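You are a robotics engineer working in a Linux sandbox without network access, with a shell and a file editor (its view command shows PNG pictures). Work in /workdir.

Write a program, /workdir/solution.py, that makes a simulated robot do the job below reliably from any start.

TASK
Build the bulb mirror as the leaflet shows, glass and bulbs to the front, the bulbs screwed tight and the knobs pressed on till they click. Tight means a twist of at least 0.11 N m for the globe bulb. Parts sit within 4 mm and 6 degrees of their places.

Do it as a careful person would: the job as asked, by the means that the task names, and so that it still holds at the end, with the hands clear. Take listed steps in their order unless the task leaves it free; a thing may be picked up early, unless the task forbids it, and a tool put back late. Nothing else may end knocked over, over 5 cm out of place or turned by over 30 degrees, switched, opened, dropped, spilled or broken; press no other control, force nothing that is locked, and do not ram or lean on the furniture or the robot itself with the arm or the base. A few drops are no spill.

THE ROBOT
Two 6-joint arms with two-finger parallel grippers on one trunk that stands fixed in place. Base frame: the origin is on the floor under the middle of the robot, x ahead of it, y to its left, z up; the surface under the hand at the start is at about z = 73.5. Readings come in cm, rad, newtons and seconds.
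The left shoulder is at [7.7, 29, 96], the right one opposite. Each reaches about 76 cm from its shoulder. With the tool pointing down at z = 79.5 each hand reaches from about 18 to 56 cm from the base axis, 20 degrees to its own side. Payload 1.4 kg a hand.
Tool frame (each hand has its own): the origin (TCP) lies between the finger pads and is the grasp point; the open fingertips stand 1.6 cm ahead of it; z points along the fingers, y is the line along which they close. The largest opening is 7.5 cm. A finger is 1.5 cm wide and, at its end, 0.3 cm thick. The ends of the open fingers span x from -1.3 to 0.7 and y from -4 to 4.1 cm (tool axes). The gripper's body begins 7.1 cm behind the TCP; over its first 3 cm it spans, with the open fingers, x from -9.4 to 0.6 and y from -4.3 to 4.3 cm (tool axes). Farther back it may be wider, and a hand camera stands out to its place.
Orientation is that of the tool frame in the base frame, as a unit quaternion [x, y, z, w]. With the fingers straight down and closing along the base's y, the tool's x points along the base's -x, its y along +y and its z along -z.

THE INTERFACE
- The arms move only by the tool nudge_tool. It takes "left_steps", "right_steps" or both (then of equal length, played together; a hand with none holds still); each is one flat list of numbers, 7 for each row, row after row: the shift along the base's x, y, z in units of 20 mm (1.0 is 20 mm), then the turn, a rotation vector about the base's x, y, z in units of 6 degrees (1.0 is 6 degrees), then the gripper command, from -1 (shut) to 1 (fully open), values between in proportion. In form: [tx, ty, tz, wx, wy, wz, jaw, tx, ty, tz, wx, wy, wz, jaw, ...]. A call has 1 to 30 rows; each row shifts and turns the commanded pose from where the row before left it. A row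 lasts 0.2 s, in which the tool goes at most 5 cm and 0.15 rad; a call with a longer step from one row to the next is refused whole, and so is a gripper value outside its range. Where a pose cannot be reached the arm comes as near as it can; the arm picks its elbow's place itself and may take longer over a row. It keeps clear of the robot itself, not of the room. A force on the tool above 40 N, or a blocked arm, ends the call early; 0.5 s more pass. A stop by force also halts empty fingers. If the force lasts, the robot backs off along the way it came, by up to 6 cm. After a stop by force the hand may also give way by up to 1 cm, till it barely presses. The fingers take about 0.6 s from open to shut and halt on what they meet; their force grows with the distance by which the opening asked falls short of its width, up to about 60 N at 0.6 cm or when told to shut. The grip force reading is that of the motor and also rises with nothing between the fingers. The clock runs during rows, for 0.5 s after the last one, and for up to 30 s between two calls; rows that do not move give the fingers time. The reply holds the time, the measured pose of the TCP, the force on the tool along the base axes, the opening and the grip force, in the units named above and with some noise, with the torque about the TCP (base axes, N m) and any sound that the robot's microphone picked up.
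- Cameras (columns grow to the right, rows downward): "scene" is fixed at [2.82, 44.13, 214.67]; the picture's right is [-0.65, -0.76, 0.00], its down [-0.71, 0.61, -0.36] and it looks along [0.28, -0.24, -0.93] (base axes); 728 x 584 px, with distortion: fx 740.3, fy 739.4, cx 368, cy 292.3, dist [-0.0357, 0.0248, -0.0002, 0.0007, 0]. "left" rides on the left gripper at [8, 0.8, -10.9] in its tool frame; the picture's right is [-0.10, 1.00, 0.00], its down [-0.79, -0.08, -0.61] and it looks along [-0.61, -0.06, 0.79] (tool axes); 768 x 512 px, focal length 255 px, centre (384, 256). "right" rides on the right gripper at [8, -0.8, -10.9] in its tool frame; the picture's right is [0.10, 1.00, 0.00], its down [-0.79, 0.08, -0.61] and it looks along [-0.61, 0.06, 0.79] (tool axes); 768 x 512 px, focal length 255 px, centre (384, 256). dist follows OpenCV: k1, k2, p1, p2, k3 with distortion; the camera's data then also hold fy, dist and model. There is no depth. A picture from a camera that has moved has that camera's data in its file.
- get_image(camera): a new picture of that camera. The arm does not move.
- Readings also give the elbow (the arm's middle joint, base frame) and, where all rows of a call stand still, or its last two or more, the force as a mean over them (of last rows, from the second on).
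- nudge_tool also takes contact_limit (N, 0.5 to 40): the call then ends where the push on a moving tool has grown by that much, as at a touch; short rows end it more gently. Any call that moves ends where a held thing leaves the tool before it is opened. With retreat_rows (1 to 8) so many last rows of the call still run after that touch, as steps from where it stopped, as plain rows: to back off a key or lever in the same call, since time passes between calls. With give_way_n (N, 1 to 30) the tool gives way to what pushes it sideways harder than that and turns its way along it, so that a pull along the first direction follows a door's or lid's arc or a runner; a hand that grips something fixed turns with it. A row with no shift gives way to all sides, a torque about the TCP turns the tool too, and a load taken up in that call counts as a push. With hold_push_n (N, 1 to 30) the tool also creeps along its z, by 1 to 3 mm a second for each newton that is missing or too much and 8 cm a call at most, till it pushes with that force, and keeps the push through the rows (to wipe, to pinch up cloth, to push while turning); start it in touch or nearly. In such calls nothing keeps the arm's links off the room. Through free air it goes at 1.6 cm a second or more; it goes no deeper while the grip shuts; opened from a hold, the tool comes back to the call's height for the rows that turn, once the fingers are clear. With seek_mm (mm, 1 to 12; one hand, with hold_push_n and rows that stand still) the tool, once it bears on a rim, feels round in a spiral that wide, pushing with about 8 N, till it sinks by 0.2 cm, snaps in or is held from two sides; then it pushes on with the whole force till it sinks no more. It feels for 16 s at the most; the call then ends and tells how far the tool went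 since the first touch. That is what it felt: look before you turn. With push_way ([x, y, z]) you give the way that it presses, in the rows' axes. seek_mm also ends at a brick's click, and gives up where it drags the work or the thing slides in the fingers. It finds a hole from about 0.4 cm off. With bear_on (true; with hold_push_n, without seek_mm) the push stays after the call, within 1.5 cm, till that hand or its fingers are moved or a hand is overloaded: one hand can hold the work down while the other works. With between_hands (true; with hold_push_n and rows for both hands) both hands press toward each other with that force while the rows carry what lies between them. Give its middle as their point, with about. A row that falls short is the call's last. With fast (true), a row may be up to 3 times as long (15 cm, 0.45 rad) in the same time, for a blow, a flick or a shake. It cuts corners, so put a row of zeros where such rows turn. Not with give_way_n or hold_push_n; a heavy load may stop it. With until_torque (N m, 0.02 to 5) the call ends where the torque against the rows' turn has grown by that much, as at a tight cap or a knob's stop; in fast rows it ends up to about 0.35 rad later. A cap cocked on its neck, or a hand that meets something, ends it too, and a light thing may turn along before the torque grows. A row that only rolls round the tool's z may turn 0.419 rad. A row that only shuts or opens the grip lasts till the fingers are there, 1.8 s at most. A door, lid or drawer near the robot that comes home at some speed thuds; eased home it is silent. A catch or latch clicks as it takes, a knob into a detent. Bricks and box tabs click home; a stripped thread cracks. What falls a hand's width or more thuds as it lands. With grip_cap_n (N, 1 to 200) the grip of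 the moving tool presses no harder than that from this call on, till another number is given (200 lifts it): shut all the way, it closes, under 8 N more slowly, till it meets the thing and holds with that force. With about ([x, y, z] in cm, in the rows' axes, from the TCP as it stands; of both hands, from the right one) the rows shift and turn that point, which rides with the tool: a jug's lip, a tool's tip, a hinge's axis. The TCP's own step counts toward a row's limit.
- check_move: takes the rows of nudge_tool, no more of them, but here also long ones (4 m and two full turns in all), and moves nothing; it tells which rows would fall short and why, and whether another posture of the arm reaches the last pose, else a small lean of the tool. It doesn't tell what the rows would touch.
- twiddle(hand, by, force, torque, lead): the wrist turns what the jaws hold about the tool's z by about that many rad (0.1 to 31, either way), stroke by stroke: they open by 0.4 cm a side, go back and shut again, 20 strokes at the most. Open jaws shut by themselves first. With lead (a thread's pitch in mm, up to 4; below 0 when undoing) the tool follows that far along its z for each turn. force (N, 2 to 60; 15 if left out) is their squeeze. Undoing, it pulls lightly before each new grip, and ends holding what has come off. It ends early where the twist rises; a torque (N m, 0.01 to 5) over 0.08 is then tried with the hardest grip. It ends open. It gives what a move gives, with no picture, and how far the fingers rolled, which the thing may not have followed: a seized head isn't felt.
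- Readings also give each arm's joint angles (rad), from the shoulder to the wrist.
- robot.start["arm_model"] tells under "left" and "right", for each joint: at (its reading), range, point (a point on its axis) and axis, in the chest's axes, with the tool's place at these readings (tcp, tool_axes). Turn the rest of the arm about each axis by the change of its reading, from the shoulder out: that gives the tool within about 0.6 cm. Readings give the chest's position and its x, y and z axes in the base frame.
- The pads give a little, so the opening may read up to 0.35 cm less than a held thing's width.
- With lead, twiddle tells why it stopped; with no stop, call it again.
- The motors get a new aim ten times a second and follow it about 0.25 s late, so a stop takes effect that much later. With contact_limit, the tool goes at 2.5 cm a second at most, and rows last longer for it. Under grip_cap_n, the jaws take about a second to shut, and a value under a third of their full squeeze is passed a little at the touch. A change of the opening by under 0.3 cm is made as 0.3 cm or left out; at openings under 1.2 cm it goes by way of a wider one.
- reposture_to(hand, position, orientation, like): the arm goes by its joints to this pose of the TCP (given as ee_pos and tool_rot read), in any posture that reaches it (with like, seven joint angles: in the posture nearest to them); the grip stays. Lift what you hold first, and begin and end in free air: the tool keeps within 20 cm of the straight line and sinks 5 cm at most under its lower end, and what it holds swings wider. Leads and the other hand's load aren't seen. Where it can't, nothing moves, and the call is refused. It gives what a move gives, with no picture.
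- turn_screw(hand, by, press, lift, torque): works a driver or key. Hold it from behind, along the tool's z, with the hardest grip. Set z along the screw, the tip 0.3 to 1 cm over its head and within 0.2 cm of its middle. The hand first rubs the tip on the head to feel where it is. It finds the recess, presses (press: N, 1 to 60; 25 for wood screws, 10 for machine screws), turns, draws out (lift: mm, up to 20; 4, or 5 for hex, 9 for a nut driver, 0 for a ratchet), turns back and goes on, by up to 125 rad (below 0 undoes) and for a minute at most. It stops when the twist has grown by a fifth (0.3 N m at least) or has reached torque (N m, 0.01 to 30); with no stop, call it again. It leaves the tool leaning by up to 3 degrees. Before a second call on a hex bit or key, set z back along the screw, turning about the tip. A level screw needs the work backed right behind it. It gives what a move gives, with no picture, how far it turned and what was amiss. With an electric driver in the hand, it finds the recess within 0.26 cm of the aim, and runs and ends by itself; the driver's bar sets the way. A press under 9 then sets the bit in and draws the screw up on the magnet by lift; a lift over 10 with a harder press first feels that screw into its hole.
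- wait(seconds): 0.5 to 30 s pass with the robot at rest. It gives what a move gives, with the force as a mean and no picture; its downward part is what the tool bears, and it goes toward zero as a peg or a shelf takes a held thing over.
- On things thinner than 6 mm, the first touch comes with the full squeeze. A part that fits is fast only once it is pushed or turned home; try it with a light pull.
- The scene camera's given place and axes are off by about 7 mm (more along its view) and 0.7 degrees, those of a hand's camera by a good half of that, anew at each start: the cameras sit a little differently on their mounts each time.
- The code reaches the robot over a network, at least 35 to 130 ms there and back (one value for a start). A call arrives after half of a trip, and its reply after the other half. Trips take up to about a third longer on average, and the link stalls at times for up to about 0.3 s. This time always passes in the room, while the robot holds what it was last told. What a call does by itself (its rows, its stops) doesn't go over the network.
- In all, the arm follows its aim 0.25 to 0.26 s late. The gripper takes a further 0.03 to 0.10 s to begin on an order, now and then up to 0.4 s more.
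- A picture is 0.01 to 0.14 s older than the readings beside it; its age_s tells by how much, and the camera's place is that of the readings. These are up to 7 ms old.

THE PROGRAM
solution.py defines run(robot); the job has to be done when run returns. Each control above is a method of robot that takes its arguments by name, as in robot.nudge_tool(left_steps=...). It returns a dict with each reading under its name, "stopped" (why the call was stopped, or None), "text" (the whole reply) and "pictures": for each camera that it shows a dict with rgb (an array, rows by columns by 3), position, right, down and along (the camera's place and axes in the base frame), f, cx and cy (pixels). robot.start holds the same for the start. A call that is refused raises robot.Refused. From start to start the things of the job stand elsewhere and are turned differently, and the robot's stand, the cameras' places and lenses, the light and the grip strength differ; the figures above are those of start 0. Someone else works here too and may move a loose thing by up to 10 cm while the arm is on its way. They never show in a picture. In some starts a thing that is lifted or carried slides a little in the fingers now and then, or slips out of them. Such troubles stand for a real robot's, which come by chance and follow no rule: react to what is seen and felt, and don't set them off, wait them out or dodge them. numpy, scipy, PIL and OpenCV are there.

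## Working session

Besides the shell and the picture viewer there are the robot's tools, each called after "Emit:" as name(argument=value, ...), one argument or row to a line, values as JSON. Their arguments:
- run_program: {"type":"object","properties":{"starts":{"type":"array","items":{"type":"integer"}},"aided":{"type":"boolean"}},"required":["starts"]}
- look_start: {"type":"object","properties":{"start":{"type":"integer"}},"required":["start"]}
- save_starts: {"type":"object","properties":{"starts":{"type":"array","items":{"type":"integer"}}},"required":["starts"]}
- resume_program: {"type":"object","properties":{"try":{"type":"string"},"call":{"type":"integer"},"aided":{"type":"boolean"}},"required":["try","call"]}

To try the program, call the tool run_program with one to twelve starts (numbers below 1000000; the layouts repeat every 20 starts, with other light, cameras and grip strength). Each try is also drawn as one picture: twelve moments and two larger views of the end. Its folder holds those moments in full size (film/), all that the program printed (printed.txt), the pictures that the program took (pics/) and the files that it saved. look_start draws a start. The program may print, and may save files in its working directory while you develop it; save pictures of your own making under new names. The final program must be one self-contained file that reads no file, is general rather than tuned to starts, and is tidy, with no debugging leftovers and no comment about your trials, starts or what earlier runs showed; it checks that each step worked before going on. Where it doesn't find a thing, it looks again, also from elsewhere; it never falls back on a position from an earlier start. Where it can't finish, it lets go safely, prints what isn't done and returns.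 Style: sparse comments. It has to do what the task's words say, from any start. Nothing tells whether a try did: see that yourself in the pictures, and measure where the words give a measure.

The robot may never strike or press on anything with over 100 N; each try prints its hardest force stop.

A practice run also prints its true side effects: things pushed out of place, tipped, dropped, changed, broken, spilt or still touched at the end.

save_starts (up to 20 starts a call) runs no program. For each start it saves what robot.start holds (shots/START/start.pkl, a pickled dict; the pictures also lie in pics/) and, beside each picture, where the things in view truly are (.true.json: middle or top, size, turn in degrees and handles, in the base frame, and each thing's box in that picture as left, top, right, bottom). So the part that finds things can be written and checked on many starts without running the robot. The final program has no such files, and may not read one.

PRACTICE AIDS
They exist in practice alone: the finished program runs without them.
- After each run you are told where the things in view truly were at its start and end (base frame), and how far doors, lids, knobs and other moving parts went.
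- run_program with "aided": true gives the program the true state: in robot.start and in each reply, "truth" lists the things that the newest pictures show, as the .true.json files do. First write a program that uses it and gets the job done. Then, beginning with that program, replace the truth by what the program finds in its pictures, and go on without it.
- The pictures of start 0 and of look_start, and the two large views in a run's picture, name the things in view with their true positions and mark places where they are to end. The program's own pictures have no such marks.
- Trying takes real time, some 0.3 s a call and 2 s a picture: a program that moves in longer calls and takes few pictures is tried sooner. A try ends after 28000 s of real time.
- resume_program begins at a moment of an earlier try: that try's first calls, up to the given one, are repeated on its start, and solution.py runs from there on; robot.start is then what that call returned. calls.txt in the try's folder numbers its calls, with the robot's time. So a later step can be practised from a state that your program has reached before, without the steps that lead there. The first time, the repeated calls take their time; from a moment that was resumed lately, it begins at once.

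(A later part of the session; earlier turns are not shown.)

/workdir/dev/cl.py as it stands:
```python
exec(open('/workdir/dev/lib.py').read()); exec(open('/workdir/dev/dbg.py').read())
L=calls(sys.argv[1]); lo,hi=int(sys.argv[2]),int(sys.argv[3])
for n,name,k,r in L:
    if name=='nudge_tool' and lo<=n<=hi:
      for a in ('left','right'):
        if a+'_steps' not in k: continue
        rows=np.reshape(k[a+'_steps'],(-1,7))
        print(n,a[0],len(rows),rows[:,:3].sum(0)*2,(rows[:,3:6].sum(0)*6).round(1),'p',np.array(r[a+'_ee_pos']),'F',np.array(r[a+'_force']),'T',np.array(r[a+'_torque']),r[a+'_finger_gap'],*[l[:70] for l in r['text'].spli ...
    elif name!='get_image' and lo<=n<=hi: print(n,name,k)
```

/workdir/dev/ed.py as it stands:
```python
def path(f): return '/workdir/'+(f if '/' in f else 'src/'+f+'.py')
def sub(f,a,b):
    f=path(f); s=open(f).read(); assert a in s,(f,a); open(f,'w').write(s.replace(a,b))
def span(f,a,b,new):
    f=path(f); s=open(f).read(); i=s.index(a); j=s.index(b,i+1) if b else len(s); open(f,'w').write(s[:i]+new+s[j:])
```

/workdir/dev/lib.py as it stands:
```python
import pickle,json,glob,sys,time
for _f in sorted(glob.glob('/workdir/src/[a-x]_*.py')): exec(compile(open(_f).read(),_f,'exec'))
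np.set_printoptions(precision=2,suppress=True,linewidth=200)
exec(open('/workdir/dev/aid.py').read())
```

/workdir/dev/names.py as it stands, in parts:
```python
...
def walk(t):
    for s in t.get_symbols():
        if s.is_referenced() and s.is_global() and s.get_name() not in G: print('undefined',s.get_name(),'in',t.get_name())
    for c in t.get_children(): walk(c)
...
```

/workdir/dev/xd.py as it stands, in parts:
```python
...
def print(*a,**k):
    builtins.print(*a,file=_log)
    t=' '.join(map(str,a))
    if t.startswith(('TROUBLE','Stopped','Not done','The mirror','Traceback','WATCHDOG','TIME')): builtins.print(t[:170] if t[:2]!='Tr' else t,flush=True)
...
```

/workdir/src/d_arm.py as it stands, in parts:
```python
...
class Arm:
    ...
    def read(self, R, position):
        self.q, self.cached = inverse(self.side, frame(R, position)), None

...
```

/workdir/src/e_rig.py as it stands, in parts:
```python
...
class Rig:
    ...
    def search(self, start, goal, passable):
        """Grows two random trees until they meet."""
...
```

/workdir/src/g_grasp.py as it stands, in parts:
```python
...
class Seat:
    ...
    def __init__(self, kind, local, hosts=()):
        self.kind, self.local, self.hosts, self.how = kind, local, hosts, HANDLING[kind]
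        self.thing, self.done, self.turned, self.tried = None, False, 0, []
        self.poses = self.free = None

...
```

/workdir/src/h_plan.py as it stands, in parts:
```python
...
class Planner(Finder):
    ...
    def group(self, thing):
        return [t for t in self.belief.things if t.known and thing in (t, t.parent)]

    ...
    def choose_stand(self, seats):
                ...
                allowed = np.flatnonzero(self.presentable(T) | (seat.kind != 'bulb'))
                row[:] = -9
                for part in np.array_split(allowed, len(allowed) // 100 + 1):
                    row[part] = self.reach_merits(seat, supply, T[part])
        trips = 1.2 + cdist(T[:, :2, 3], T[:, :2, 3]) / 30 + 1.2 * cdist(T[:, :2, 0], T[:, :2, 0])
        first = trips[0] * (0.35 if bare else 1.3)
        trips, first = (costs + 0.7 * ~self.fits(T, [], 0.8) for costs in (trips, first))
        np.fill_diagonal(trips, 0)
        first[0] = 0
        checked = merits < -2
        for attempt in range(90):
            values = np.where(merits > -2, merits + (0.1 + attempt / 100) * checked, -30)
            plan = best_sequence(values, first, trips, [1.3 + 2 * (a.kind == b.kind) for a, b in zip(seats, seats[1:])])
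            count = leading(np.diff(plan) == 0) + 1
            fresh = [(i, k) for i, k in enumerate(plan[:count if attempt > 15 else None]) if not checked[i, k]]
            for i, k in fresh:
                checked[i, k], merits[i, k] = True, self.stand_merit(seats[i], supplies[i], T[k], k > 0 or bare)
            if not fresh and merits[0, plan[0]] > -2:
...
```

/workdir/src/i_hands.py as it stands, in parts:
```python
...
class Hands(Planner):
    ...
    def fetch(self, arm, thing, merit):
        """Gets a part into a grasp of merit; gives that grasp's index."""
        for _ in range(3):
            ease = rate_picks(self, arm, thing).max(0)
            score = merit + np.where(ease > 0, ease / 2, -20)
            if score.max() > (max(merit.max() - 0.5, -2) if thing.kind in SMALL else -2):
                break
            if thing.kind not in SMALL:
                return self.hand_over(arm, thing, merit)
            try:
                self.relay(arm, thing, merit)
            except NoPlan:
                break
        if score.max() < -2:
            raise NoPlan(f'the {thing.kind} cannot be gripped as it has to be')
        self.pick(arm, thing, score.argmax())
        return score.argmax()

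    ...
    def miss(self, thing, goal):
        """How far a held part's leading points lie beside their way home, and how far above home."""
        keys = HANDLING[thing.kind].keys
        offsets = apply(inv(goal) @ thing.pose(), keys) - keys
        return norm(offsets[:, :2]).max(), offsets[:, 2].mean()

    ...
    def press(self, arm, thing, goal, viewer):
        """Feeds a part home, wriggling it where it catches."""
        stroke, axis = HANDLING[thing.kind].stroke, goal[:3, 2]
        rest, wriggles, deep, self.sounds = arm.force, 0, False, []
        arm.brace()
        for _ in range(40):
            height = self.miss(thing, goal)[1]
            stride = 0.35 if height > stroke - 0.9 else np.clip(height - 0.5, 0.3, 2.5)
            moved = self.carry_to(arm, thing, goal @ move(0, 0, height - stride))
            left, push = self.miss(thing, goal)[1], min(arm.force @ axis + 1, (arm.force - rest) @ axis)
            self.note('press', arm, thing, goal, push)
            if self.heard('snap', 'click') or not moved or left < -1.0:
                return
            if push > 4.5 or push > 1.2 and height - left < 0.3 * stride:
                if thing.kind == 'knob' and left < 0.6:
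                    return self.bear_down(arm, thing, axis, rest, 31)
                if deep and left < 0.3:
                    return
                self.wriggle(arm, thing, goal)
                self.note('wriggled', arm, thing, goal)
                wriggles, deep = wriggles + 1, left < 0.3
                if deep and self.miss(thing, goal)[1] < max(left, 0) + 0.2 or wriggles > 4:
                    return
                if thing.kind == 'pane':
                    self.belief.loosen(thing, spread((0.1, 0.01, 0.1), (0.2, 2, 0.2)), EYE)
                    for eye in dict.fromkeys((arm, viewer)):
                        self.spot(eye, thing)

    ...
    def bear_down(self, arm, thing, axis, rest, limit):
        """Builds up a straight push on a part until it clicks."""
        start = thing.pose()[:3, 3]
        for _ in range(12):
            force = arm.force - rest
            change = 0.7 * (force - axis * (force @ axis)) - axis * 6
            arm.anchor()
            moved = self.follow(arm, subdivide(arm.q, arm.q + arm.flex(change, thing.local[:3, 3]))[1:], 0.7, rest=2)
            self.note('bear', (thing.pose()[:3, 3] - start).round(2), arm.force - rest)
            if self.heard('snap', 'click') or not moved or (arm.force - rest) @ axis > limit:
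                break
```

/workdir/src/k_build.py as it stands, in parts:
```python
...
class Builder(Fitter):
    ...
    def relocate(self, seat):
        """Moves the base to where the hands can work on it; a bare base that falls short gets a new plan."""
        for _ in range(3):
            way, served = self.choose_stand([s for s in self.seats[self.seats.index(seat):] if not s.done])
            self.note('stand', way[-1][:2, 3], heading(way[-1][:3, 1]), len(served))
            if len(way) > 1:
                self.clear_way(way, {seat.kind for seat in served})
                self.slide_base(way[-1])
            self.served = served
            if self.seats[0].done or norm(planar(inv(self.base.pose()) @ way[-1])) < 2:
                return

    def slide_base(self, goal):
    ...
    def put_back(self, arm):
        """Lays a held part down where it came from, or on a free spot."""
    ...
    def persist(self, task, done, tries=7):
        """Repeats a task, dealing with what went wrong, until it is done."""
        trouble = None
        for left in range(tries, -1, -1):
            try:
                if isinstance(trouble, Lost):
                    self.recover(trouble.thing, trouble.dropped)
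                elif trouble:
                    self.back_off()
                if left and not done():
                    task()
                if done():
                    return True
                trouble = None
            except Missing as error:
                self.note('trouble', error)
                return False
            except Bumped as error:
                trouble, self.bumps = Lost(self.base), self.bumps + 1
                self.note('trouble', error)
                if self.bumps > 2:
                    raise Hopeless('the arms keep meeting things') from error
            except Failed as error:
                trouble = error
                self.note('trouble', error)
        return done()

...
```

```bash
cd /workdir; sed -n 296,322p runs/031_start130/log.txt | cut -c1-190; python dev/cl.py 031_start130 378 388 | cut -c1-200; grep -h "^bear" runs/031*/log.txt runs/030*/log.txt | awk '{print}' | cut -c1-70 | tail -80 | paste - - 
```

```text
checkpoint fetched 362 t 699.6
  look 364 r ba0.48/7/2 po0.58/5/3 kn0.96/0/1 bu0.40/4/1 kn0.33/2/1 bu0.80/5/1 bu0.62/3/0 bu0.77/0/0 po0.32/2/2 bu0.63/1/0 fr0.42/1/1 pa0.09/0/1
seen 365 d [-0.01  0.23  2.51] [-0.   0.1 -0.3] sd [0.7 0.7 1.2] F [ 1.62 -1.08  0.8 ] gap 2.35
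  look 368 r po0.65/2/1 ba0.24/4/1 bu0.46/1/1 kn0.96/0/0 kn0.25/2/1 bu0.75/2/0 bu0.66/1/0 po0.30/3/2 bu0.68/1/0 bu0.63/0/0 fr0.45/0/1 pa0.07/0/1
near 369 d [ 0.01 -0.08  1.36] [ 0.1  0.3 -0. ] sd [0.6 0.6 1. ] F [-0.2  0.1  0.3] gap 2.35
checkpoint lined up 369 t 711.7
press 370 d [-0.09  0.1   1.27] [ 0.6 -0.1  0.1] sd [0.6 0.6 1.1] F [ 1.33 -1.68  1.5 ] gap 2.35 1.2
press 371 d [0.03 0.34 1.25] [ 1.5 -0.7  0. ] sd [0.7 0.6 1.1] F [ 1.95 -3.17  4.4 ] gap 2.35 4.1
wriggled 373 d [ 1.35 -0.81  1.27] [-1.3 -3.5 -0.8] sd [0.9 0.8 1.2] F [ 0.1 -0.1 -0.7] gap 2.35
press 374 d [ 1.05 -0.41  1.21] [-0.5 -2.9 -0.3] sd [0.9 0.8 1.2] F [ 4.67 -4.22  7.1 ] gap 2.35 6.8
wriggled 376 d [ 1.48 -0.82  0.61] [-1.9 -2.2 -1.3] sd [1.  0.8 1.2] F [ 0.3 -0.1  0.5] gap 2.35
press 377 d [ 1.02 -0.34  0.41] [-1.1 -2.2 -0.9] sd [1.  0.8 1.2] F [ 3.8  -0.14  1.6 ] gap 2.35 1.3
press 378 d [ 0.95 -0.22  0.32] [-0.  -2.5 -0.6] sd [1.  0.8 1.2] F [ 6.64 -2.3   3.49] gap 2.35 3.2
bear [-0.11  0.08 -0.28] [ 0.2 -1.9  9.4]
bear [-0.1  -0.05 -0.43] [-0.6 -1.4 15.9]
bear [-0.14 -0.29 -0.64] [-2.1 -0.2 23.9]
bear [-0.25 -0.57 -1.17] [-3.5  0.5 29. ]
   !383 stopped in row 6 (right hand): the force on the tool passed its limit at 41 N (the reading 
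bear [ 0.27 -0.4  -0.33] [-5.3  3.1 10.2]
pressed 384 d [1.39 0.18 0.1 ] [ 2.5 -2.2 -2. ] sd [1.  0.8 1.2] F [-2.54 -3.13  8.61] gap 2.35
  look 386 r bu0.41/2/2 bu0.69/3/2 bu0.72/1/1 bu0.59/0/0 po0.67/2/3 bu0.29/1/0 fr0.64/0/1 kn0.96/0/1 po0.58/6/2 pa0.06/0/1 bu0.82/1/0 ba0.55/5/1 kn0.41/0/1
  look 388 r ba0.59/4/1 po0.64/1/1 bu0.46/2/0 kn0.46/0/0 po0.08/1/1 bu0.83/1/0 bu0.68/1/0 fr0.66/0/1 bu0.74/1/0 bu0.66/0/0 bu0.41/1/0 kn0.96/0/1 pa0.06/0/1
  look 391 l fr0.70/3/2 po0.35/1/2 ba0.48/3/1 kn0.65/3/0 po0.44/4/1 pa0.66/0/1
seen 391 d [-0.19 -0.1   2.44] [-0.3  0.4 -0.2] sd [0.7 0.6 1.2] F [0.5 0.  0.4] gap 2.35
  look 393 r ba0.62/1/1 po0.71/1/1 kn0.40/0/0 bu0.44/1/0 po0.18/1/1 bu0.79/1/0 bu0.67/1/0 fr0.73/0/0 bu0.65/0/0 kn0.96/0/1 bu0.73/0/0 pa0.10/0/1
  look 394 l fr0.59/1/0 ba0.58/1/0 po0.37/1/1 po0.50/2/0 kn0.72/2/0 pa0.66/0/1
near 395 d [-0.02 -0.06  1.48] [-0.3  0.7 -0.7] sd [0.6 0.5 1.1] F [0.4 0.2 0.7] gap 2.35
378 r 6 [ 0.25  0.86 -0.37] [ 1.9 -1.2  1. ] p [39.   -3.11 78.89] F [-2.4 -6.6  3.5] T [-0.03  0.05  0.  ] 2.35 
379 r 8 [-1.76 -1.55 -1.74] [-1.3  6.4 -2. ] p [38.96 -3.19 78.57] F [ 0.3 -1.7  9.7] T [ 0.07  0.02 -0.02] 2.35 
380 r 7 [-0.89 -0.21 -1.35] [ 0.8  4.  -0.3] p [38.96 -3.32 78.41] F [-0.5 -1.2 16.2] T [ 0.21 -0.02  0.03] 2.35 
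381 r 7 [-0.97 -0.15 -1.43] [ 1.   4.3 -0.3] p [38.93 -3.55 78.2 ] F [-2.   0.  24.2] T [ 0.36 -0.03  0.04] 2.35 
382 r 8 [-1.13  0.04 -1.58] [ 1.6  4.8 -0.2] p [38.8  -3.77 77.67] F [-3.4  0.7 29.3] T [ 0.36 -0.07  0.1 ] 2.35 
383 r 8 [-1.3   0.13 -1.7 ] [ 1.9  5.4 -0.2] p [39.18 -3.52 78.49] F [-5.2  3.3 10.5] T [0.17 0.01 0.11] 2.35 stopped in row 6 (right hand): the force on the tool passed its limit  
384 r 2 [0. 0. 0.] [0. 0. 0.] p [39.28 -3.56 78.59] F [-3.1  2.6  8.6] T [0.16 0.06 0.08] 2.35 
385 r 7 [0.16 0.13 3.39] [ 0.2 -0.2  0.3] p [38.88 -3.74 80.63] F [ 0.3  0.  -0.3] T [-0.02 -0.04  0.02] 2.35 
387 r 3 [0.36 2.05 1.32] [ 2.  -1.1  3. ] p [39.3  -1.99 82.07] F [ 0.  -0.3 -1.6] T [ 0.01  0.   -0.02] 2.35 
bear [-0.42  0.16 -0.44] [-4.2 -0.1 22.4]	bear [-0.25  0.01 -0.41] [-0.3 -0.2 10.1]
bear [-0.33 -0.19 -0.72] [-0.9 -0.2 19.1]	bear [-0.2   0.05 -0.17] [ 1.5 -3.6 13.5]
bear [-0.15 -0.12 -0.42] [ 0.1 -2.1 20.2]	bear [-0.1   0.07 -0.27] [-3.5  2.4 14.3]
bear [-0.04  0.   -0.23] [-0.4 -1.7 11. ]	bear [-0.05 -0.03 -0.41] [-0.6 -0.3 17.6]
bear [-0.17 -0.05 -0.25] [ 2.4  1.2 10.3]	bear [-0.15  0.03 -0.41] [-1.7  0.9 15.5]
bear [-0.1   0.15 -0.11] [ 0.4 -2.  12.2]	bear [-0.2   0.14 -0.33] [-1.3  1.8 21.6]
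bear [-0.06  0.06 -0.17] [-1.5  3.3  9.6]	bear [-0.16  0.11 -0.32] [-0.6 -1.  17.1]
bear [-0.2  -0.01 -0.51] [-2.8  0.5 25.4]	bear [-0.22 -0.22 -0.21] [-0.9  0.5 11. ]
bear [-0.33 -0.23 -0.47] [ 1.6  1.5 17.9]	bear [-0.06 -0.06 -0.2 ] [ 0.8  2.9 13.2]
bear [-0.19  0.08 -0.43] [-2.3 -0.2 20.5]	bear [-0.23  0.16 -0.37] [-4.1 -2.6 18.8]
bear [-0.18 -0.12 -0.38] [-1.5  0.7 11.7]	bear [-0.39 -0.28 -0.89] [-1.6  0.  21.7]
bear [-0.08 -0.2  -0.2 ] [ 0.3 -0.7 11.7]	bear [-0.23 -0.24 -0.53] [-2.3 -0.4 19.1]
bear [-0.24 -0.18 -0.31] [ 0.4  1.4 11.4]	bear [-0.28 -0.17 -0.54] [-0.7 -0.1 19.4]
bear [-0.49 -0.34 -1.03] [-0.8  1.5 26.6]	bear [-0.13  0.06 -0.13] [ 0.7 -5.6 12.6]
bear [-0.16 -0.2  -0.34] [ 0.7 -0.9 17.4]	bear [-0.27 -0.01 -0.37] [-5.8  0.6 20.1]
bear [-0.53  0.28 -0.55] [-3.5  3.6 23. ]	bear [-0.11  0.08 -0.28] [ 0.2 -1.9  9.4]
bear [-0.1  -0.05 -0.43] [-0.6 -1.4 15.9]	bear [-0.14 -0.29 -0.64] [-2.1 -0.2 23.9]
bear [-0.25 -0.57 -1.17] [-3.5  0.5 29. ]	bear [ 0.27 -0.4  -0.33] [-5.3  3.1 10.2]
bear [-0.14 -0.01 -0.26] [-0.7  0.8 11.7]	bear [-0.15  0.01 -0.48] [-2.7  1.1 15.2]
bear [-0.08 -0.04 -0.23] [ 0.6 -2.5 12.1]	bear [-0.17 -0.13 -0.43] [-0.8 -0.8 19. ]
bear [ 0.02 -0.05 -0.21] [-1.9  0.7  9. ]	bear [-0.17  0.07 -0.19] [-0.5 -2.8 14. ]
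bear [-0.26 -0.01 -0.44] [-1.3 -0.4 22. ]	bear [-0.11  0.17 -0.19] [-0.1 -0.4 11. ]
bear [-0.11  0.06 -0.44] [-3.1  3.2 19.8]	bear [-0.07 -0.06 -0.24] [-0.5 -3.1 11.2]
bear [ 0.01 -0.07 -0.17] [-0.1 -1.1  8.3]	bear [-0.01  0.02 -0.38] [ 1.9 -3.8 17. ]
bear [-0.16  0.05 -0.18] [-1.9 -2.4 13.8]	bear [-0.29  0.02 -0.41] [-3.2 -0.3 20.9]
bear [-0.11 -0.18 -0.17] [-0.9 -0.8 14.2]	bear [-0.15 -0.11 -0.41] [-1.  -2.2 19.7]
bear [-0.25 -0.27 -0.5 ] [-1.   1.4 20.4]	bear [-0.08 -0.07 -0.25] [-2.   1.  10.1]
bear [-0.23  0.32 -0.41] [-2.8  0.2 17.1]	bear [-0.27  0.22 -0.33] [ 0.5  1.1 15.6]
bear [-0.52  0.47 -0.99] [-7.4  4.6 28. ]	bear [-0.17  0.21 -0.17] [-1.8 -1.4 19.4]
bear [-0.37  0.49 -0.53] [-1.3  2.  25.7]	bear [-0.07 -0.   -0.14] [ 0.3 -1.2 13.2]
bear [-0.08  0.17 -0.39] [-1.   1.5 18.8]	bear [-0.09 -0.04 -0.23] [ 1.9  1.7 11. ]
bear [-0.1  -0.07 -0.42] [-0.8  3.2 18.4]	bear [-0.12 -0.08 -0.27] [-3.5  2.9 13.6]
bear [-0.43  0.11 -0.66] [-0.8  0.1 20.9]	bear [-0.19 -0.2  -0.27] [ 0.   1.  13.7]
bear [-0.26 -0.13 -0.29] [-0.5  2.4 14.5]	bear [-0.21 -0.12 -0.53] [-1.5  0.3 20.1]
bear [-0.03 -0.05 -0.23] [-1.2  0.6 14.1]	bear [-0.14  0.   -0.5 ] [-1.   1.4 20.5]
bear [-0.07 -0.02 -0.2 ] [-1.2  0.  10.5]	bear [-0.25 -0.   -0.42] [-0.6 -0.1 19. ]
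bear [-0.04 -0.02 -0.21] [-0.4  0.2 10.7]	bear [-0.15 -0.1  -0.47] [-0.5  1.  17.7]
bear [-0.34 -0.14 -0.38] [-2.2  0.1 17.3]	bear [-0.28  0.05 -0.34] [-2.4 -0.9 14.5]
bear [-0.66  0.17 -1.04] [-5.6  1.5 25.9]	bear [-0.34  0.15 -0.39] [-3.1  1.4 23.4]
bear [-0.32  0.28 -0.37] [-0.6 -0.7 17.3]	
```

```bash
cd /workdir; cat > dev/t.py <<'E'
exec(open('/workdir/dev/ed.py').read())
sub('i_hands',"""            left, push = self.miss(thing, goal)[1], min(arm.force @ axis + 1, (arm.force - rest) @ axis)
""","""            (aside, left), push = self.miss(thing, goal), min(arm.force @ axis + 1, (arm.force - rest) @ axis)
""")
sub('i_hands',"""                if thing.kind == 'knob' and left < 0.6:
                    return self.bear_down(arm, thing, axis, rest, 31)
""","""                if thing.kind == 'knob' and left < 0.6:
                    if aside < 0.85:
                        self.bear_down(arm, thing, axis, rest, 31)
                    return
""")
sub('i_hands',"- axis * 6\n","- axis * min(6, limit + 1 - force @ axis)\n")
E
python dev/t.py; python - <<'E'
import glob,re
v=[]
for f in glob.glob('/workdir/runs/0[23][0-9]_*/log.txt'):
    L=open(f).read().split('\n')
    for i,l in enumerate(L):
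        if (l.startswith('bear') or 'heard: snap' in l) and L[i-1].startswith('press '):
            d=[float(x) for x in re.search(r'd \[([^\]]*)\]',L[i-1]).group(1).split()]
            ok=any('snap' in x for x in L[i:i+8]); v.append((round((d[0]**2+d[1]**2)**.5,2),ok))
print(len(v),sorted(v)[-12:])
E
grep -n "SEAT\|STAND\|TROUBLE\|^cap\|checkpoint\|^stroke" runs/031_start136/log.txt | sed -n '/SEAT 8/,/stroke 0/p' | cut -c1-120;  grep -n "SEAT\|STAND\|TROUBLE\|^cap\|checkpoint\|^stroke\|^first" runs/031_start125/log.txt | grep -B14 -A12 TROUBLE | cut -c1-120
```

```text
78 [(0.23, True), (0.23, True), (0.24, True), (0.25, True), (0.25, True), (0.25, True), (0.27, True), (0.3, True), (0.31, True), (0.32, True), (0.33, True), (0.98, False)]
382:SEAT 8 bulb right
390:checkpoint fetched 487 t 947.3
392:cap 0.64 0.1 [ 16.93   0.5  -54.73]
394:cap 0.48 0.2 [ 18.1    2.03 -54.32]
396:cap 0.52 0.2 [ 18.05   1.69 -54.35]
406:checkpoint lined up 507 t 994.7
411:cap 0.64 0.3 [ 17.74   2.59 -54.42]
413:cap 0.59 0.4 [ 18.18   1.55 -54.31]
415:cap 0.67 0.2 [ 18.22   1.53 -54.3 ]
416:TROUBLE 519 NoPlan('the bulb cannot be fitted as it is held') orient < fit < fill < <lambda>
418:cap 0.42 1.2 [ 16.53   3.66 -54.74]
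420:cap 0.48 0.3 [ 17.     3.04 -54.63]
422:cap 0.45 0.9 [ 17.84   2.64 -54.38]
424:SEAT 8 bulb right
431:checkpoint fetched 548 t 1073.7
433:cap 0.59 0.4 [ 17.57  -0.02 -54.54]
435:cap 0.57 0.2 [ 17.22  -0.59 -54.64]
437:cap 0.55 0.1 [ 17.23  -0.77 -54.64]
438:TROUBLE 555 NoPlan('the bulb cannot be fitted as it is held') orient < fit < fill < <lambda>
440:cap 0.52 0.3 [ 17.82  -1.24 -54.44]
442:cap 0.42 0.4 [ 17.71  -0.51 -54.49]
444:cap 0.61 0.2 [ 17.61  -0.44 -54.52]
446:SEAT 8 bulb right
453:checkpoint fetched 583 t 1137.2
455:cap 0.55 0.3 [ 17.84  -1.22 -54.44]
457:cap 0.66 0.1 [ 17.77  -1.13 -54.46]
459:cap 0.48 0.2 [ 17.73  -0.94 -54.48]
460:TROUBLE 590 NoPlan('the bulb cannot be fitted as it is held') orient < fit < fill < <lambda>
462:cap 0.78 0.3 [ 18.81  -1.43 -54.1 ]
464:cap 0.56 0.1 [ 17.74  -0.73 -54.47]
466:cap 0.67 0.2 [ 18.08  -0.75 -54.36]
468:SEAT 8 bulb right
475:checkpoint fetched 619 t 1208.5
477:cap 0.39 0.3 [ 21.22   1.14 -53.21]
479:cap 0.49 0.2 [ 20.03   0.86 -53.67]
481:cap 0.48 0.1 [ 20.01   0.88 -53.68]
489:checkpoint lined up 637 t 1246.5
502:stroke 0 75 150 True [1.79 2.5  1.51] 3.84
400:stroke 4 89 537 True [-0.52  0.71 -1.73] 3.83
401:stroke 5 90 627 True [2.02 2.8  1.06] 3.83
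402:stroke 6 90 718 True [3.07 6.07 7.9 ] 3.78
404:stroke 7 41 758 False [0.99 0.5  0.43] 3.74
406:stroke 8 4 762 False [1.76 1.8  0.19] 3.83
410:checkpoint done 555 t 1099.1
411:SEAT 10 bulb right
418:checkpoint fetched 564 t 1116.2
420:cap 0.53 0.3 [  3.79  -0.8  -57.16]
422:cap 0.45 0.3 [  1.3   -1.1  -57.27]
424:cap 0.59 0.2 [  1.06  -1.26 -57.27]
431:checkpoint lined up 581 t 1157.7
437:first 587 d [-0.04  0.09  0.1 ] [  0.2  -0.5 -23.6] sd [0.8 0.8 0.6] F [-0.28  2.47  4.13] gap 3.85 23.1 0.0
438:first 588 d [-0.06  0.09 -0.14] [   1.1    1.1 -150.7] sd [0.8 0.9 0.6] F [0.23 2.87 4.15] gap 3.83 150.2 0.0
447:TROUBLE 598 NoPlan('the hand has no room to turn a bulb') tighten < screw_in < insert < fit < fill < <lambda>
453:stroke 0 135 285 True [ 0.85 -1.91  1.87] 3.81
455:stroke 1 136 421 True [-0.77 -1.    0.24] 3.77
456:stroke 2 135 556 True [-0.68 -0.1  -0.39] 3.83
457:stroke 3 135 691 True [ 0.72 -1.4  -1.05] 3.73
459:stroke 4 30 721 False [ 0.25 -0.2   0.26] 3.82
461:stroke 5 8 729 False [-1.07 -0.2  -0.31] 3.8
465:checkpoint done 641 t 1274.9
466:SEAT 11 bulb right
473:checkpoint fetched 652 t 1299.3
475:cap 0.73 0.3 [ 10.51  -3.53 -56.21]
477:cap 0.7 0.2 [ 11.74  -3.23 -55.99]
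479:cap 0.8 0.2 [ 11.79  -3.22 -55.98]
```

```bash
cd /workdir; sed -n 396,411p runs/031_start136/log.txt | cut -c1-200; grep -n "STAND\|truly" runs/031_start136/log.txt; sed -n 489,520p runs/031_start136/log.txt | grep -v look| cut -c1-140; sed -n 436,452p runs/031_start125/log.txt | cut -c1-200
```

```text
cap 0.52 0.2 [ 18.05   1.69 -54.35]
  look 497 r ra0.70/2/1 ba0.56/1/1 kn0.63/1/1 bu0.72/1/3 po0.72/1/0 po0.53/1/1 fr0.19/1/1 pa0.79/1/1
  look 500 l ra0.67/1/2 po0.57/1/1 ba0.48/1/1 kn0.82/0/1 po0.58/1/0 bu0.71/2/2 bu0.59/1/1 pa0.88/0/0
seen 500 d [ 0.01 -0.25  2.84] [-0.3  0.3  0.8] sd [0.6 0.2 0.3] F [-2.18 -0.49  0.3 ] gap 3.84
  look 502 r ra0.70/1/1 ba0.42/2/1 po0.61/1/0 kn0.85/1/1 bu0.64/0/3 po0.53/0/1 fr0.35/1/1 pa0.85/0/1
  look 503 l po0.59/1/0 ba0.49/1/0 ra0.70/1/0 po0.56/0/0 kn0.88/0/0 bu0.69/0/1 pa0.89/0/0
near 504 d [ 0.12 -0.15  1.67] [0.5 0.1 0.6] sd [0.5 0.4 0.3] F [-0.35 -0.8  -0.24] gap 3.84
near 505 d [-0.19  0.29  1.55] [ 0.8 -0.2 -0.4] sd [0.6 0.5 0.4] F [ 1.65 -0.41 -0.4 ] gap 3.84
near 506 d [0.11 0.11 1.58] [ 0.5 -0.2  0.5] sd [0.6 0.5 0.4] F [ 0.49 -0.2  -0.09] gap 3.84
near 507 d [ 0.07 -0.27  1.58] [-0.1 -0.1 -0.6] sd [0.6 0.5 0.4] F [-2.22 -1.29 -1.02] gap 3.84
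checkpoint lined up 507 t 994.7
press 508 d [-0.13  0.15  1.2 ] [ 0.   0.  -0.4] sd [0.7 0.6 0.4] F [-0.24  0.    0.35] gap 3.84 1.4
press 509 d [ 0.13 -0.11  0.85] [0.2 0.2 0.4] sd [0.7 0.6 0.4] F [-2.31  0.71  2.35] gap 3.84 3.4
  look 512 r ba0.62/0/3 bu0.65/0/3 fr0.22/2/2 kn0.60/1/1 po0.74/0/1 po0.52/1/3 ra0.69/0/1 pa0.82/1/1
  look 515 l ra0.75/0/1 fr0.87/1/1 kn0.85/1/0 ba0.84/2/0 po0.62/1/0 po0.62/0/0 bu0.78/1/8 kn0.91/0/0 bu0.58/1/0 bu0.65/1/0 bu0.75/0/3 pa0.68/0/0
cap 0.64 0.3 [ 17.74   2.59 -54.42]
26:STAND [36.   -0.34] -9.999999999999998 3
166:STAND [44.   -0.34] -9.999999999999984 11
179:truly [ 43.74  -1.2  -99.83]
checkpoint lined up 637 t 1246.5
press 638 d [-0.34  0.27  1.21] [ 0.1 -0.1 -0.5] sd [0.6 0.5 0.4] F [2.95 0.69 0.61] gap 3.86 0.5
press 639 d [ 0.2  -0.09  0.94] [-0.1 -0.   0.4] sd [0.6 0.6 0.4] F [-3.06 -0.2   1.65] gap 3.86 1.5
press 640 d [0.05 0.08 0.49] [-0.   0.2  0.4] sd [0.7 0.6 0.4] F [-3.25  3.8   4.03] gap 3.86 3.9
first 641 d [0.2  0.01 0.52] [ -0.    0.1 -24.4] sd [0.9 0.9 0.6] F [-1.26  1.6   0.93] gap 3.84 24.8 0.0
first 642 d [ 0.12 -0.1   0.39] [  0.   -0.1 -74.4] sd [0.9 1.  0.6] F [3.49 4.18 7.22] gap 3.86 74.8 1.0
started 645 d [ 0.04 -0.01  0.51] [ -0.9   1.5 -73.3] sd [1.8 0.3 0.4] F [-2.04 -0.6  -0.05] gap 3.86
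released 648 d [ 0.04 -0.01  0.52] [0.5 0.8 0.1] sd [0.7 0.2 0.4] F [ 0.76 -0.5   0.27] gap 5.04 0.4
stroke 0 75 150 True [1.79 2.5  1.51] 3.84
stroke 1 75 224 True [-0.22  0.8  -0.67] 3.81
stroke 2 75 299 True [1.2 3.5 0.4] 3.78
stroke 3 75 374 True [ 1.25  2.1  -0.42] 3.81
stroke 4 75 449 True [1.37 0.2  0.87] 3.81
stroke 5 75 523 True [0.19 1.   1.08] 3.75
stroke 6 74 597 True [-1.48  0.01 -1.47] 3.78
stroke 7 75 672 True [ 1.01  1.1  -0.07] 3.81
stroke 8 74 746 True [-0.02  0.8  -0.1 ] 3.78
stroke 9 74 819 True [-0.76  0.4  -2.  ] 3.75
   !701 stopped in row 12 (right hand): the torque grew by the amount asked; the commanded pose is 
stroke 10 63 882 False [1.6  0.3  0.43] 3.81
   !706 stopped in row 4 (right hand): the torque grew by the amount asked; the commanded pose is  
stroke 11 2 884 False [ 2.11 -1.41 -0.68] 3.84
left 712 d [-0.    0.04  0.04] [ 0.3 -0.1 -0. ] sd [0.7 0.2 0.4] F [ 3.85  0.89 -0.05] gap 5.04 0.4
press 586 d [-0.02  0.07  0.21] [ 0.2 -0.5 -0.5] sd [0.5 0.5 0.4] F [1.04 3.96 4.72] gap 3.83 4.0
first 587 d [-0.04  0.09  0.1 ] [  0.2  -0.5 -23.6] sd [0.8 0.8 0.6] F [-0.28  2.47  4.13] gap 3.85 23.1 0.0
first 588 d [-0.06  0.09 -0.14] [   1.1    1.1 -150.7] sd [0.8 0.9 0.6] F [0.23 2.87 4.15] gap 3.83 150.2 0.0
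  look 590 r bu0.76/2/2 ba0.70/2/3 kn0.80/1/1 kn0.82/1/1 po0.55/1/2 bu0.59/2/1 po0.48/2/1 bu0.56/0/0 bu0.40/0/1 bu0.60/0/1 bu0.71/1/1 ra0.57/4/0 pa0.86/1/1 bu0.88/1/8
  look 591 l ba0.93/1/0 fr0.83/0/0 po0.59/2/1 ra0.51/3/1 bu0.44/0/0 bu0.43/3/2 pa0.21/0/1
started 591 d [-0.   -0.11  0.38] [  -7.7    2.3 -150.4] sd [0.6 1.6 0.4] F [-1.77 -0.57 -0.82] gap 3.83
plumb 0.46 -0.14 2.2
  look 594 r bu0.55/1/0 ba0.69/3/2 bu0.57/2/0 po0.55/2/1 kn0.85/1/1 kn0.81/0/1 po0.57/1/1 bu0.43/1/1 bu0.71/3/1 bu0.58/1/0 ra0.61/5/0 bu0.83/1/1 bu0.78/1/6 pa0.87/1/1
  look 595 l ba0.88/2/0 po0.59/2/1 fr0.84/0/0 ra0.58/3/1 bu0.35/1/0 bu0.61/0/2
released 595 d [-0.12 -0.08  0.36] [ 1.2 -1.   0.1] sd [0.4 0.6 0.3] F [-0.23  0.2  -0.16] gap 5.02 1.4
  look 597 r ra0.72/1/1 kn0.71/1/2 bu0.76/2/1 po0.59/1/0 bu0.78/1/1 po0.53/1/0 bu0.56/1/1 pa0.87/1/1 kn0.93/1/1
TROUBLE 598 NoPlan('the hand has no room to turn a bulb') tighten < screw_in < insert < fit < fill < <lambda>
  look 603 r ra0.69/1/1 ba0.79/1/1 po0.63/1/0 kn0.89/0/0 bu0.65/2/0 bu0.63/1/0 kn0.88/1/1 fi0.66/1/1 pa0.84/1/1
reach bulb [-0.3  1.1  0. ]
  look 605 r ra0.73/1/1 po0.68/1/0 ba0.76/1/0 kn0.91/0/0 kn0.85/1/1 fi0.68/1/0 bu0.72/1/0 bu0.60/1/0 pa0.86/1/1
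reach bulb [-1.   0.7  0.1]
  look 608 r ra0.75/1/1 po0.68/1/0 ba0.67/1/1 kn0.90/1/1 bu0.71/1/0 bu0.52/1/0 pa0.90/1/2
```

```bash
cd /workdir; cat > dev/t.py <<'E'
exec(open('/workdir/dev/ed.py').read())
sub('g_grasp',"self.thing, self.done, self.turned, self.tried = None, False, 0, []","self.thing, self.done, self.turned, self.tried, self.misfits = None, False, 0, [], 0")
sub('h_plan',"        first[0] = 0\n","        first[0] = 0.8 * seats[0].misfits\n")
sub('k_build',"""                except NoPlan:
                    self.put_back(arm)
""","""                except NoPlan:
                    self.put_back(arm)
                    self.served, seat.misfits = [], seat.misfits + 1
""")
sub('k_build',"""                self.slide_base(way[-1])
""","""                self.slide_base(way[-1])
                seat.misfits = 0
""")
sub('k_build',"tries=7","tries=9")
E
python dev/t.py; cat > dev/tidy.py <<'E'
import ast,glob,re,sys
s=''.join(open(f).read() for f in sorted(glob.glob('/workdir/src/[a-x]_*.py')))
L=s.split('\n'); drop=set()
for n in ast.walk(ast.parse(s)):
    if isinstance(n,ast.Expr) and isinstance(n.value,ast.Call) and getattr(n.value.func,'attr','')=='note': drop|=set(range(n.lineno,n.end_lineno+1))
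    if isinstance(n,ast.FunctionDef) and n.name=='note': drop|=set(range(n.lineno,n.end_lineno+2))
s='\n'.join(l for i,l in enumerate(L,1) if i not in drop)
s=s.replace('except Missing as error:','except Missing:')
ast.parse(s); open(sys.argv[1],'w').write(s)
print(len(s.split('\n')),'lines; over 120:',sum(len(l)>120 for l in s.split('\n')))
E
python dev/tidy.py /tmp/final.py; python -m pyflakes /tmp/final.py 2>&1 | head; awk 'length>120{print FILENAME": "FNR": "$0}' src/*.py | grep -v "self.note" | cut -c5-
```

```text
3025 lines; over 120: 23
python3.13: No module named pyflakes
d_arm.py: 70:         return self.flex(self.force, (0, 0, 0)) + 100 * self.torque @ joint_twists(self.side, self.frames())[3:] / STIFFNESS
d_arm.py: 115:         radii = radii + berth * np.array([0, 3.4, 3.4, 2.2, 1.5, 0, 0.5])[arm_spheres(0)[:, 0].astype(int)] * (radii > 1.5)
f_find.py: 95:                              [T @ move(0, 0, z) @ rx(roll) @ lying for T in ends for z, roll in ((1.8, 0), (1.8, 180), (2.8, 90))],
f_find.py: 154:         A = np.vstack([np.c_[np.eye(3) - np.outer(sight, sight), np.zeros((3, 3))] / 0.3, np.r_[0, 0, 0, sight] / 0.035])
f_find.py: 175:                 if tried == (8 if thing.kind in SMALL else 4) or not len(poses) or blocked(eye, centre[None], tall, np.zeros(len(tall)))[0]:
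f_find.py: 189:                         options.append((score + fit + 0.3 * (pattern is PATTERNS[thing.kind][0]), shift @ pose, apply(shift, centre)))
g_grasp.py: 20:             centres, reach = placed(self.grasps, first).reshape(-1, 3), np.tile(first[:, 3], count)[:, None] + second[:, 3]
g_grasp.py: 41:     table['rail'] = Handling('rail', rx(edge) @ move(x, -fingertip_depth(tilt) - 0.05, 0) @ rz(tilt) @ rx(-90) @ rz(flip),
g_grasp.py: 56:     table['finial'] = Handling('finial', move(0, 0, 0.85 * high) @ tips, costs, 2.1, aside == 0, spins, 1.3, [(0, 0, 0)])
g_grasp.py: 202:     boxes = [rig.obstacles(arm, [thing, *ignore], other_arm=False), *avoid] + [thing.boxes(pose)] * (thing.kind != 'pane')
h_plan.py: 54:         boxes = np.vstack([self.obstacles(arm, gone + self.mirror(), other_arm=False), self.mirror_boxes(stand, before)])
h_plan.py: 84:                 regrasp = np.where(how.pairings(), (2.3 + 0.2 * how.costs + direct[self.other(arm)])[:, None], 20).min(0)
h_plan.py: 144:         """Plans where the base stands for each coming seat; gives the way to the first stand and the seats it serves."""
h_plan.py: 190:                 via = np.r_[max(goal[0, 3] + rng.normal(0, 4), self.front_edge + 6), self.middle + rng.normal(0, 2), TABLE]
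h_plan.py: 227:         ready, bent = PUSH_PLACES[k] @ STANDOFF @ handles, PUSH_PLACES[k] @ move(Z * 1.5) @ ry(9) @ move(-Z * 1.5) @ handles
h_plan.py: 309:             options.append((score - 0.025 * len(options), carry.argmax(), move(spot) @ how.twins[there[:, carry.argmax()].argmax()]))
i_hands.py: 14: RATTLE = {'bulb': (spread((0.05, 0.05, 0.1), (8, 8, 0)), PIVOT), 'pane': (spread((0.25, 0.05, 0.03), (1.8, 0, 0.3)), EYE)}
i_hands.py: 108:         return np.vstack([arm.boxes(q, 1) for q in sweep] + [load.boxes(arm.pose(q) @ load.local) for q in sweep if load])
j_fit.py: 57:             if not self.watch(viewer, around(T, 2, (-5, -2.5)), rolls, (11, 17), lambda u: -4 * abs(u @ T[:3, 2] + 0.15)):
k_build.py: 78:                 arm = min(self.free_arms(), key=lambda a: norm(a.shoulder[:3, 3] - target) + self.belief.rng.normal(0, 4))
k_build.py: 79:                 self.watch(arm, cells[norm(cells - target) < reach], near=(14 + reach, 22 + reach), rate=lambda u: 2 * u[:, 2])
k_build.py: 127:             self.belief.put(thing, self.bulb_tray, inv(self.bulb_tray.pose()) @ thing.origin, spread((0.3, 0.1, 0.1), 0.5))
k_build.py: 160:                 for arm in sorted(self.free_arms(), key=lambda a: (HANDLING[thing.kind].costs - rate_picks(self, a, thing)).min()):
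```

```bash
cd /workdir && ls src dev | head -100 && awk 'length>120{print FILENAME": "FNR": "$0}' src/*.py | grep -v self.note
```

```text
dev:
S.pkl
S2.pkl
aid.py
ba.py
ba2.py
base0.py
bl.py
cl.py
common.py
crops.py
dbg.py
det0.py
det1.py
e1.py
e2.py
e3.py
ed.py
fing.pkl
fing.py
kfit.py
kfit2.py
kin.py
last.sh
lay.py
lib.py
mk.sh
mock.py
mont.py
names.py
ortho.py
ov.py
ov0.py
ovw.py
plan0.py
planall.sh
plot.py
pn.py
q.py
shape0.py
small.py
smoke.sh
t.py
t2.py
t3.py
tidy.py
vis0.py
x1.py
x2.py
x3.py
x4.py
x5.py
x6.py
x7.py
x8.py
x9.py
xd.py
xf.py
xg.py

src:
a_geom.py
b_shape.py
c_see.py
d_arm.py
e_rig.py
f_find.py
g_grasp.py
h_plan.py
i_hands.py
j_fit.py
k_build.py
l_run.py
src/d_arm.py: 70:         return self.flex(self.force, (0, 0, 0)) + 100 * self.torque @ joint_twists(self.side, self.frames())[3:] / STIFFNESS
src/d_arm.py: 115:         radii = radii + berth * np.array([0, 3.4, 3.4, 2.2, 1.5, 0, 0.5])[arm_spheres(0)[:, 0].astype(int)] * (radii > 1.5)
src/f_find.py: 95:                              [T @ move(0, 0, z) @ rx(roll) @ lying for T in ends for z, roll in ((1.8, 0), (1.8, 180), (2.8, 90))],
src/f_find.py: 154:         A = np.vstack([np.c_[np.eye(3) - np.outer(sight, sight), np.zeros((3, 3))] / 0.3, np.r_[0, 0, 0, sight] / 0.035])
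src/f_find.py: 175:                 if tried == (8 if thing.kind in SMALL else 4) or not len(poses) or blocked(eye, centre[None], tall, np.zeros(len(tall)))[0]:
src/f_find.py: 189:                         options.append((score + fit + 0.3 * (pattern is PATTERNS[thing.kind][0]), shift @ pose, apply(shift, centre)))
src/g_grasp.py: 20:             centres, reach = placed(self.grasps, first).reshape(-1, 3), np.tile(first[:, 3], count)[:, None] + second[:, 3]
src/g_grasp.py: 41:     table['rail'] = Handling('rail', rx(edge) @ move(x, -fingertip_depth(tilt) - 0.05, 0) @ rz(tilt) @ rx(-90) @ rz(flip),
src/g_grasp.py: 56:     table['finial'] = Handling('finial', move(0, 0, 0.85 * high) @ tips, costs, 2.1, aside == 0, spins, 1.3, [(0, 0, 0)])
src/g_grasp.py: 202:     boxes = [rig.obstacles(arm, [thing, *ignore], other_arm=False), *avoid] + [thing.boxes(pose)] * (thing.kind != 'pane')
src/h_plan.py: 54:         boxes = np.vstack([self.obstacles(arm, gone + self.mirror(), other_arm=False), self.mirror_boxes(stand, before)])
src/h_plan.py: 84:                 regrasp = np.where(how.pairings(), (2.3 + 0.2 * how.costs + direct[self.other(arm)])[:, None], 20).min(0)
src/h_plan.py: 144:         """Plans where the base stands for each coming seat; gives the way to the first stand and the seats it serves."""
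src/h_plan.py: 190:                 via = np.r_[max(goal[0, 3] + rng.normal(0, 4), self.front_edge + 6), self.middle + rng.normal(0, 2), TABLE]
src/h_plan.py: 227:         ready, bent = PUSH_PLACES[k] @ STANDOFF @ handles, PUSH_PLACES[k] @ move(Z * 1.5) @ ry(9) @ move(-Z * 1.5) @ handles
src/h_plan.py: 309:             options.append((score - 0.025 * len(options), carry.argmax(), move(spot) @ how.twins[there[:, carry.argmax()].argmax()]))
src/i_hands.py: 14: RATTLE = {'bulb': (spread((0.05, 0.05, 0.1), (8, 8, 0)), PIVOT), 'pane': (spread((0.25, 0.05, 0.03), (1.8, 0, 0.3)), EYE)}
src/i_hands.py: 108:         return np.vstack([arm.boxes(q, 1) for q in sweep] + [load.boxes(arm.pose(q) @ load.local) for q in sweep if load])
src/j_fit.py: 57:             if not self.watch(viewer, around(T, 2, (-5, -2.5)), rolls, (11, 17), lambda u: -4 * abs(u @ T[:3, 2] + 0.15)):
src/k_build.py: 78:                 arm = min(self.free_arms(), key=lambda a: norm(a.shoulder[:3, 3] - target) + self.belief.rng.normal(0, 4))
src/k_build.py: 79:                 self.watch(arm, cells[norm(cells - target) < reach], near=(14 + reach, 22 + reach), rate=lambda u: 2 * u[:, 2])
src/k_build.py: 127:             self.belief.put(thing, self.bulb_tray, inv(self.bulb_tray.pose()) @ thing.origin, spread((0.3, 0.1, 0.1), 0.5))
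src/k_build.py: 160:                 for arm in sorted(self.free_arms(), key=lambda a: (HANDLING[thing.kind].costs - rate_picks(self, a, thing)).min()):
```

```bash
cd /workdir && cat dev/ed.py dev/tidy.py dev/mk.sh dev/planall.sh; wc -l src/*.py
```

```text
def path(f): return '/workdir/'+(f if '/' in f else 'src/'+f+'.py')
def sub(f,a,b):
    f=path(f); s=open(f).read(); assert a in s,(f,a); open(f,'w').write(s.replace(a,b))
def span(f,a,b,new):
    f=path(f); s=open(f).read(); i=s.index(a); j=s.index(b,i+1) if b else len(s); open(f,'w').write(s[:i]+new+s[j:])
import ast,glob,re,sys
s=''.join(open(f).read() for f in sorted(glob.glob('/workdir/src/[a-x]_*.py')))
L=s.split('\n'); drop=set()
for n in ast.walk(ast.parse(s)):
    if isinstance(n,ast.Expr) and isinstance(n.value,ast.Call) and getattr(n.value.func,'attr','')=='note': drop|=set(range(n.lineno,n.end_lineno+1))
    if isinstance(n,ast.FunctionDef) and n.name=='note': drop|=set(range(n.lineno,n.end_lineno+2))
s='\n'.join(l for i,l in enumerate(L,1) if i not in drop)
s=s.replace('except Missing as error:','except Missing:')
ast.parse(s); open(sys.argv[1],'w').write(s)
print(len(s.split('\n')),'lines; over 120:',sum(len(l)>120 for l in s.split('\n')))
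#!/bin/bash
cd /workdir; cat src/[a-x]_*.py dev/aid.py dev/dbg.py dev/common.py dev/$1.py > solution.py; python -c "import ast;ast.parse(open('solution.py').read())"
cd /workdir; o=${1:-0}; (timeout 560 python dev/plan0.py $(seq $o $((o+${2:-20}/2-1))) > /tmp/a.txt 2>&1 &  timeout 560 python dev/plan0.py $(seq $((o+${2:-20}/2)) $((o+${2:-20}-1))) > /tmp/b.txt 2>&1; wait); cat /tmp/a.txt /tmp/b.txt > /tmp/c.txt; grep -c OK /tmp/c.txt; grep "FAIL\|TROUBLE\|Error" /tmp/c.txt | cut -c1-330 | head -8
   211 src/a_geom.py
   225 src/b_shape.py
   356 src/c_see.py
   116 src/d_arm.py
   292 src/e_rig.py
   202 src/f_find.py
   229 src/g_grasp.py
   313 src/h_plan.py
   435 src/i_hands.py
   345 src/j_fit.py
   325 src/k_build.py
    12 src/l_run.py
  3061 total
```

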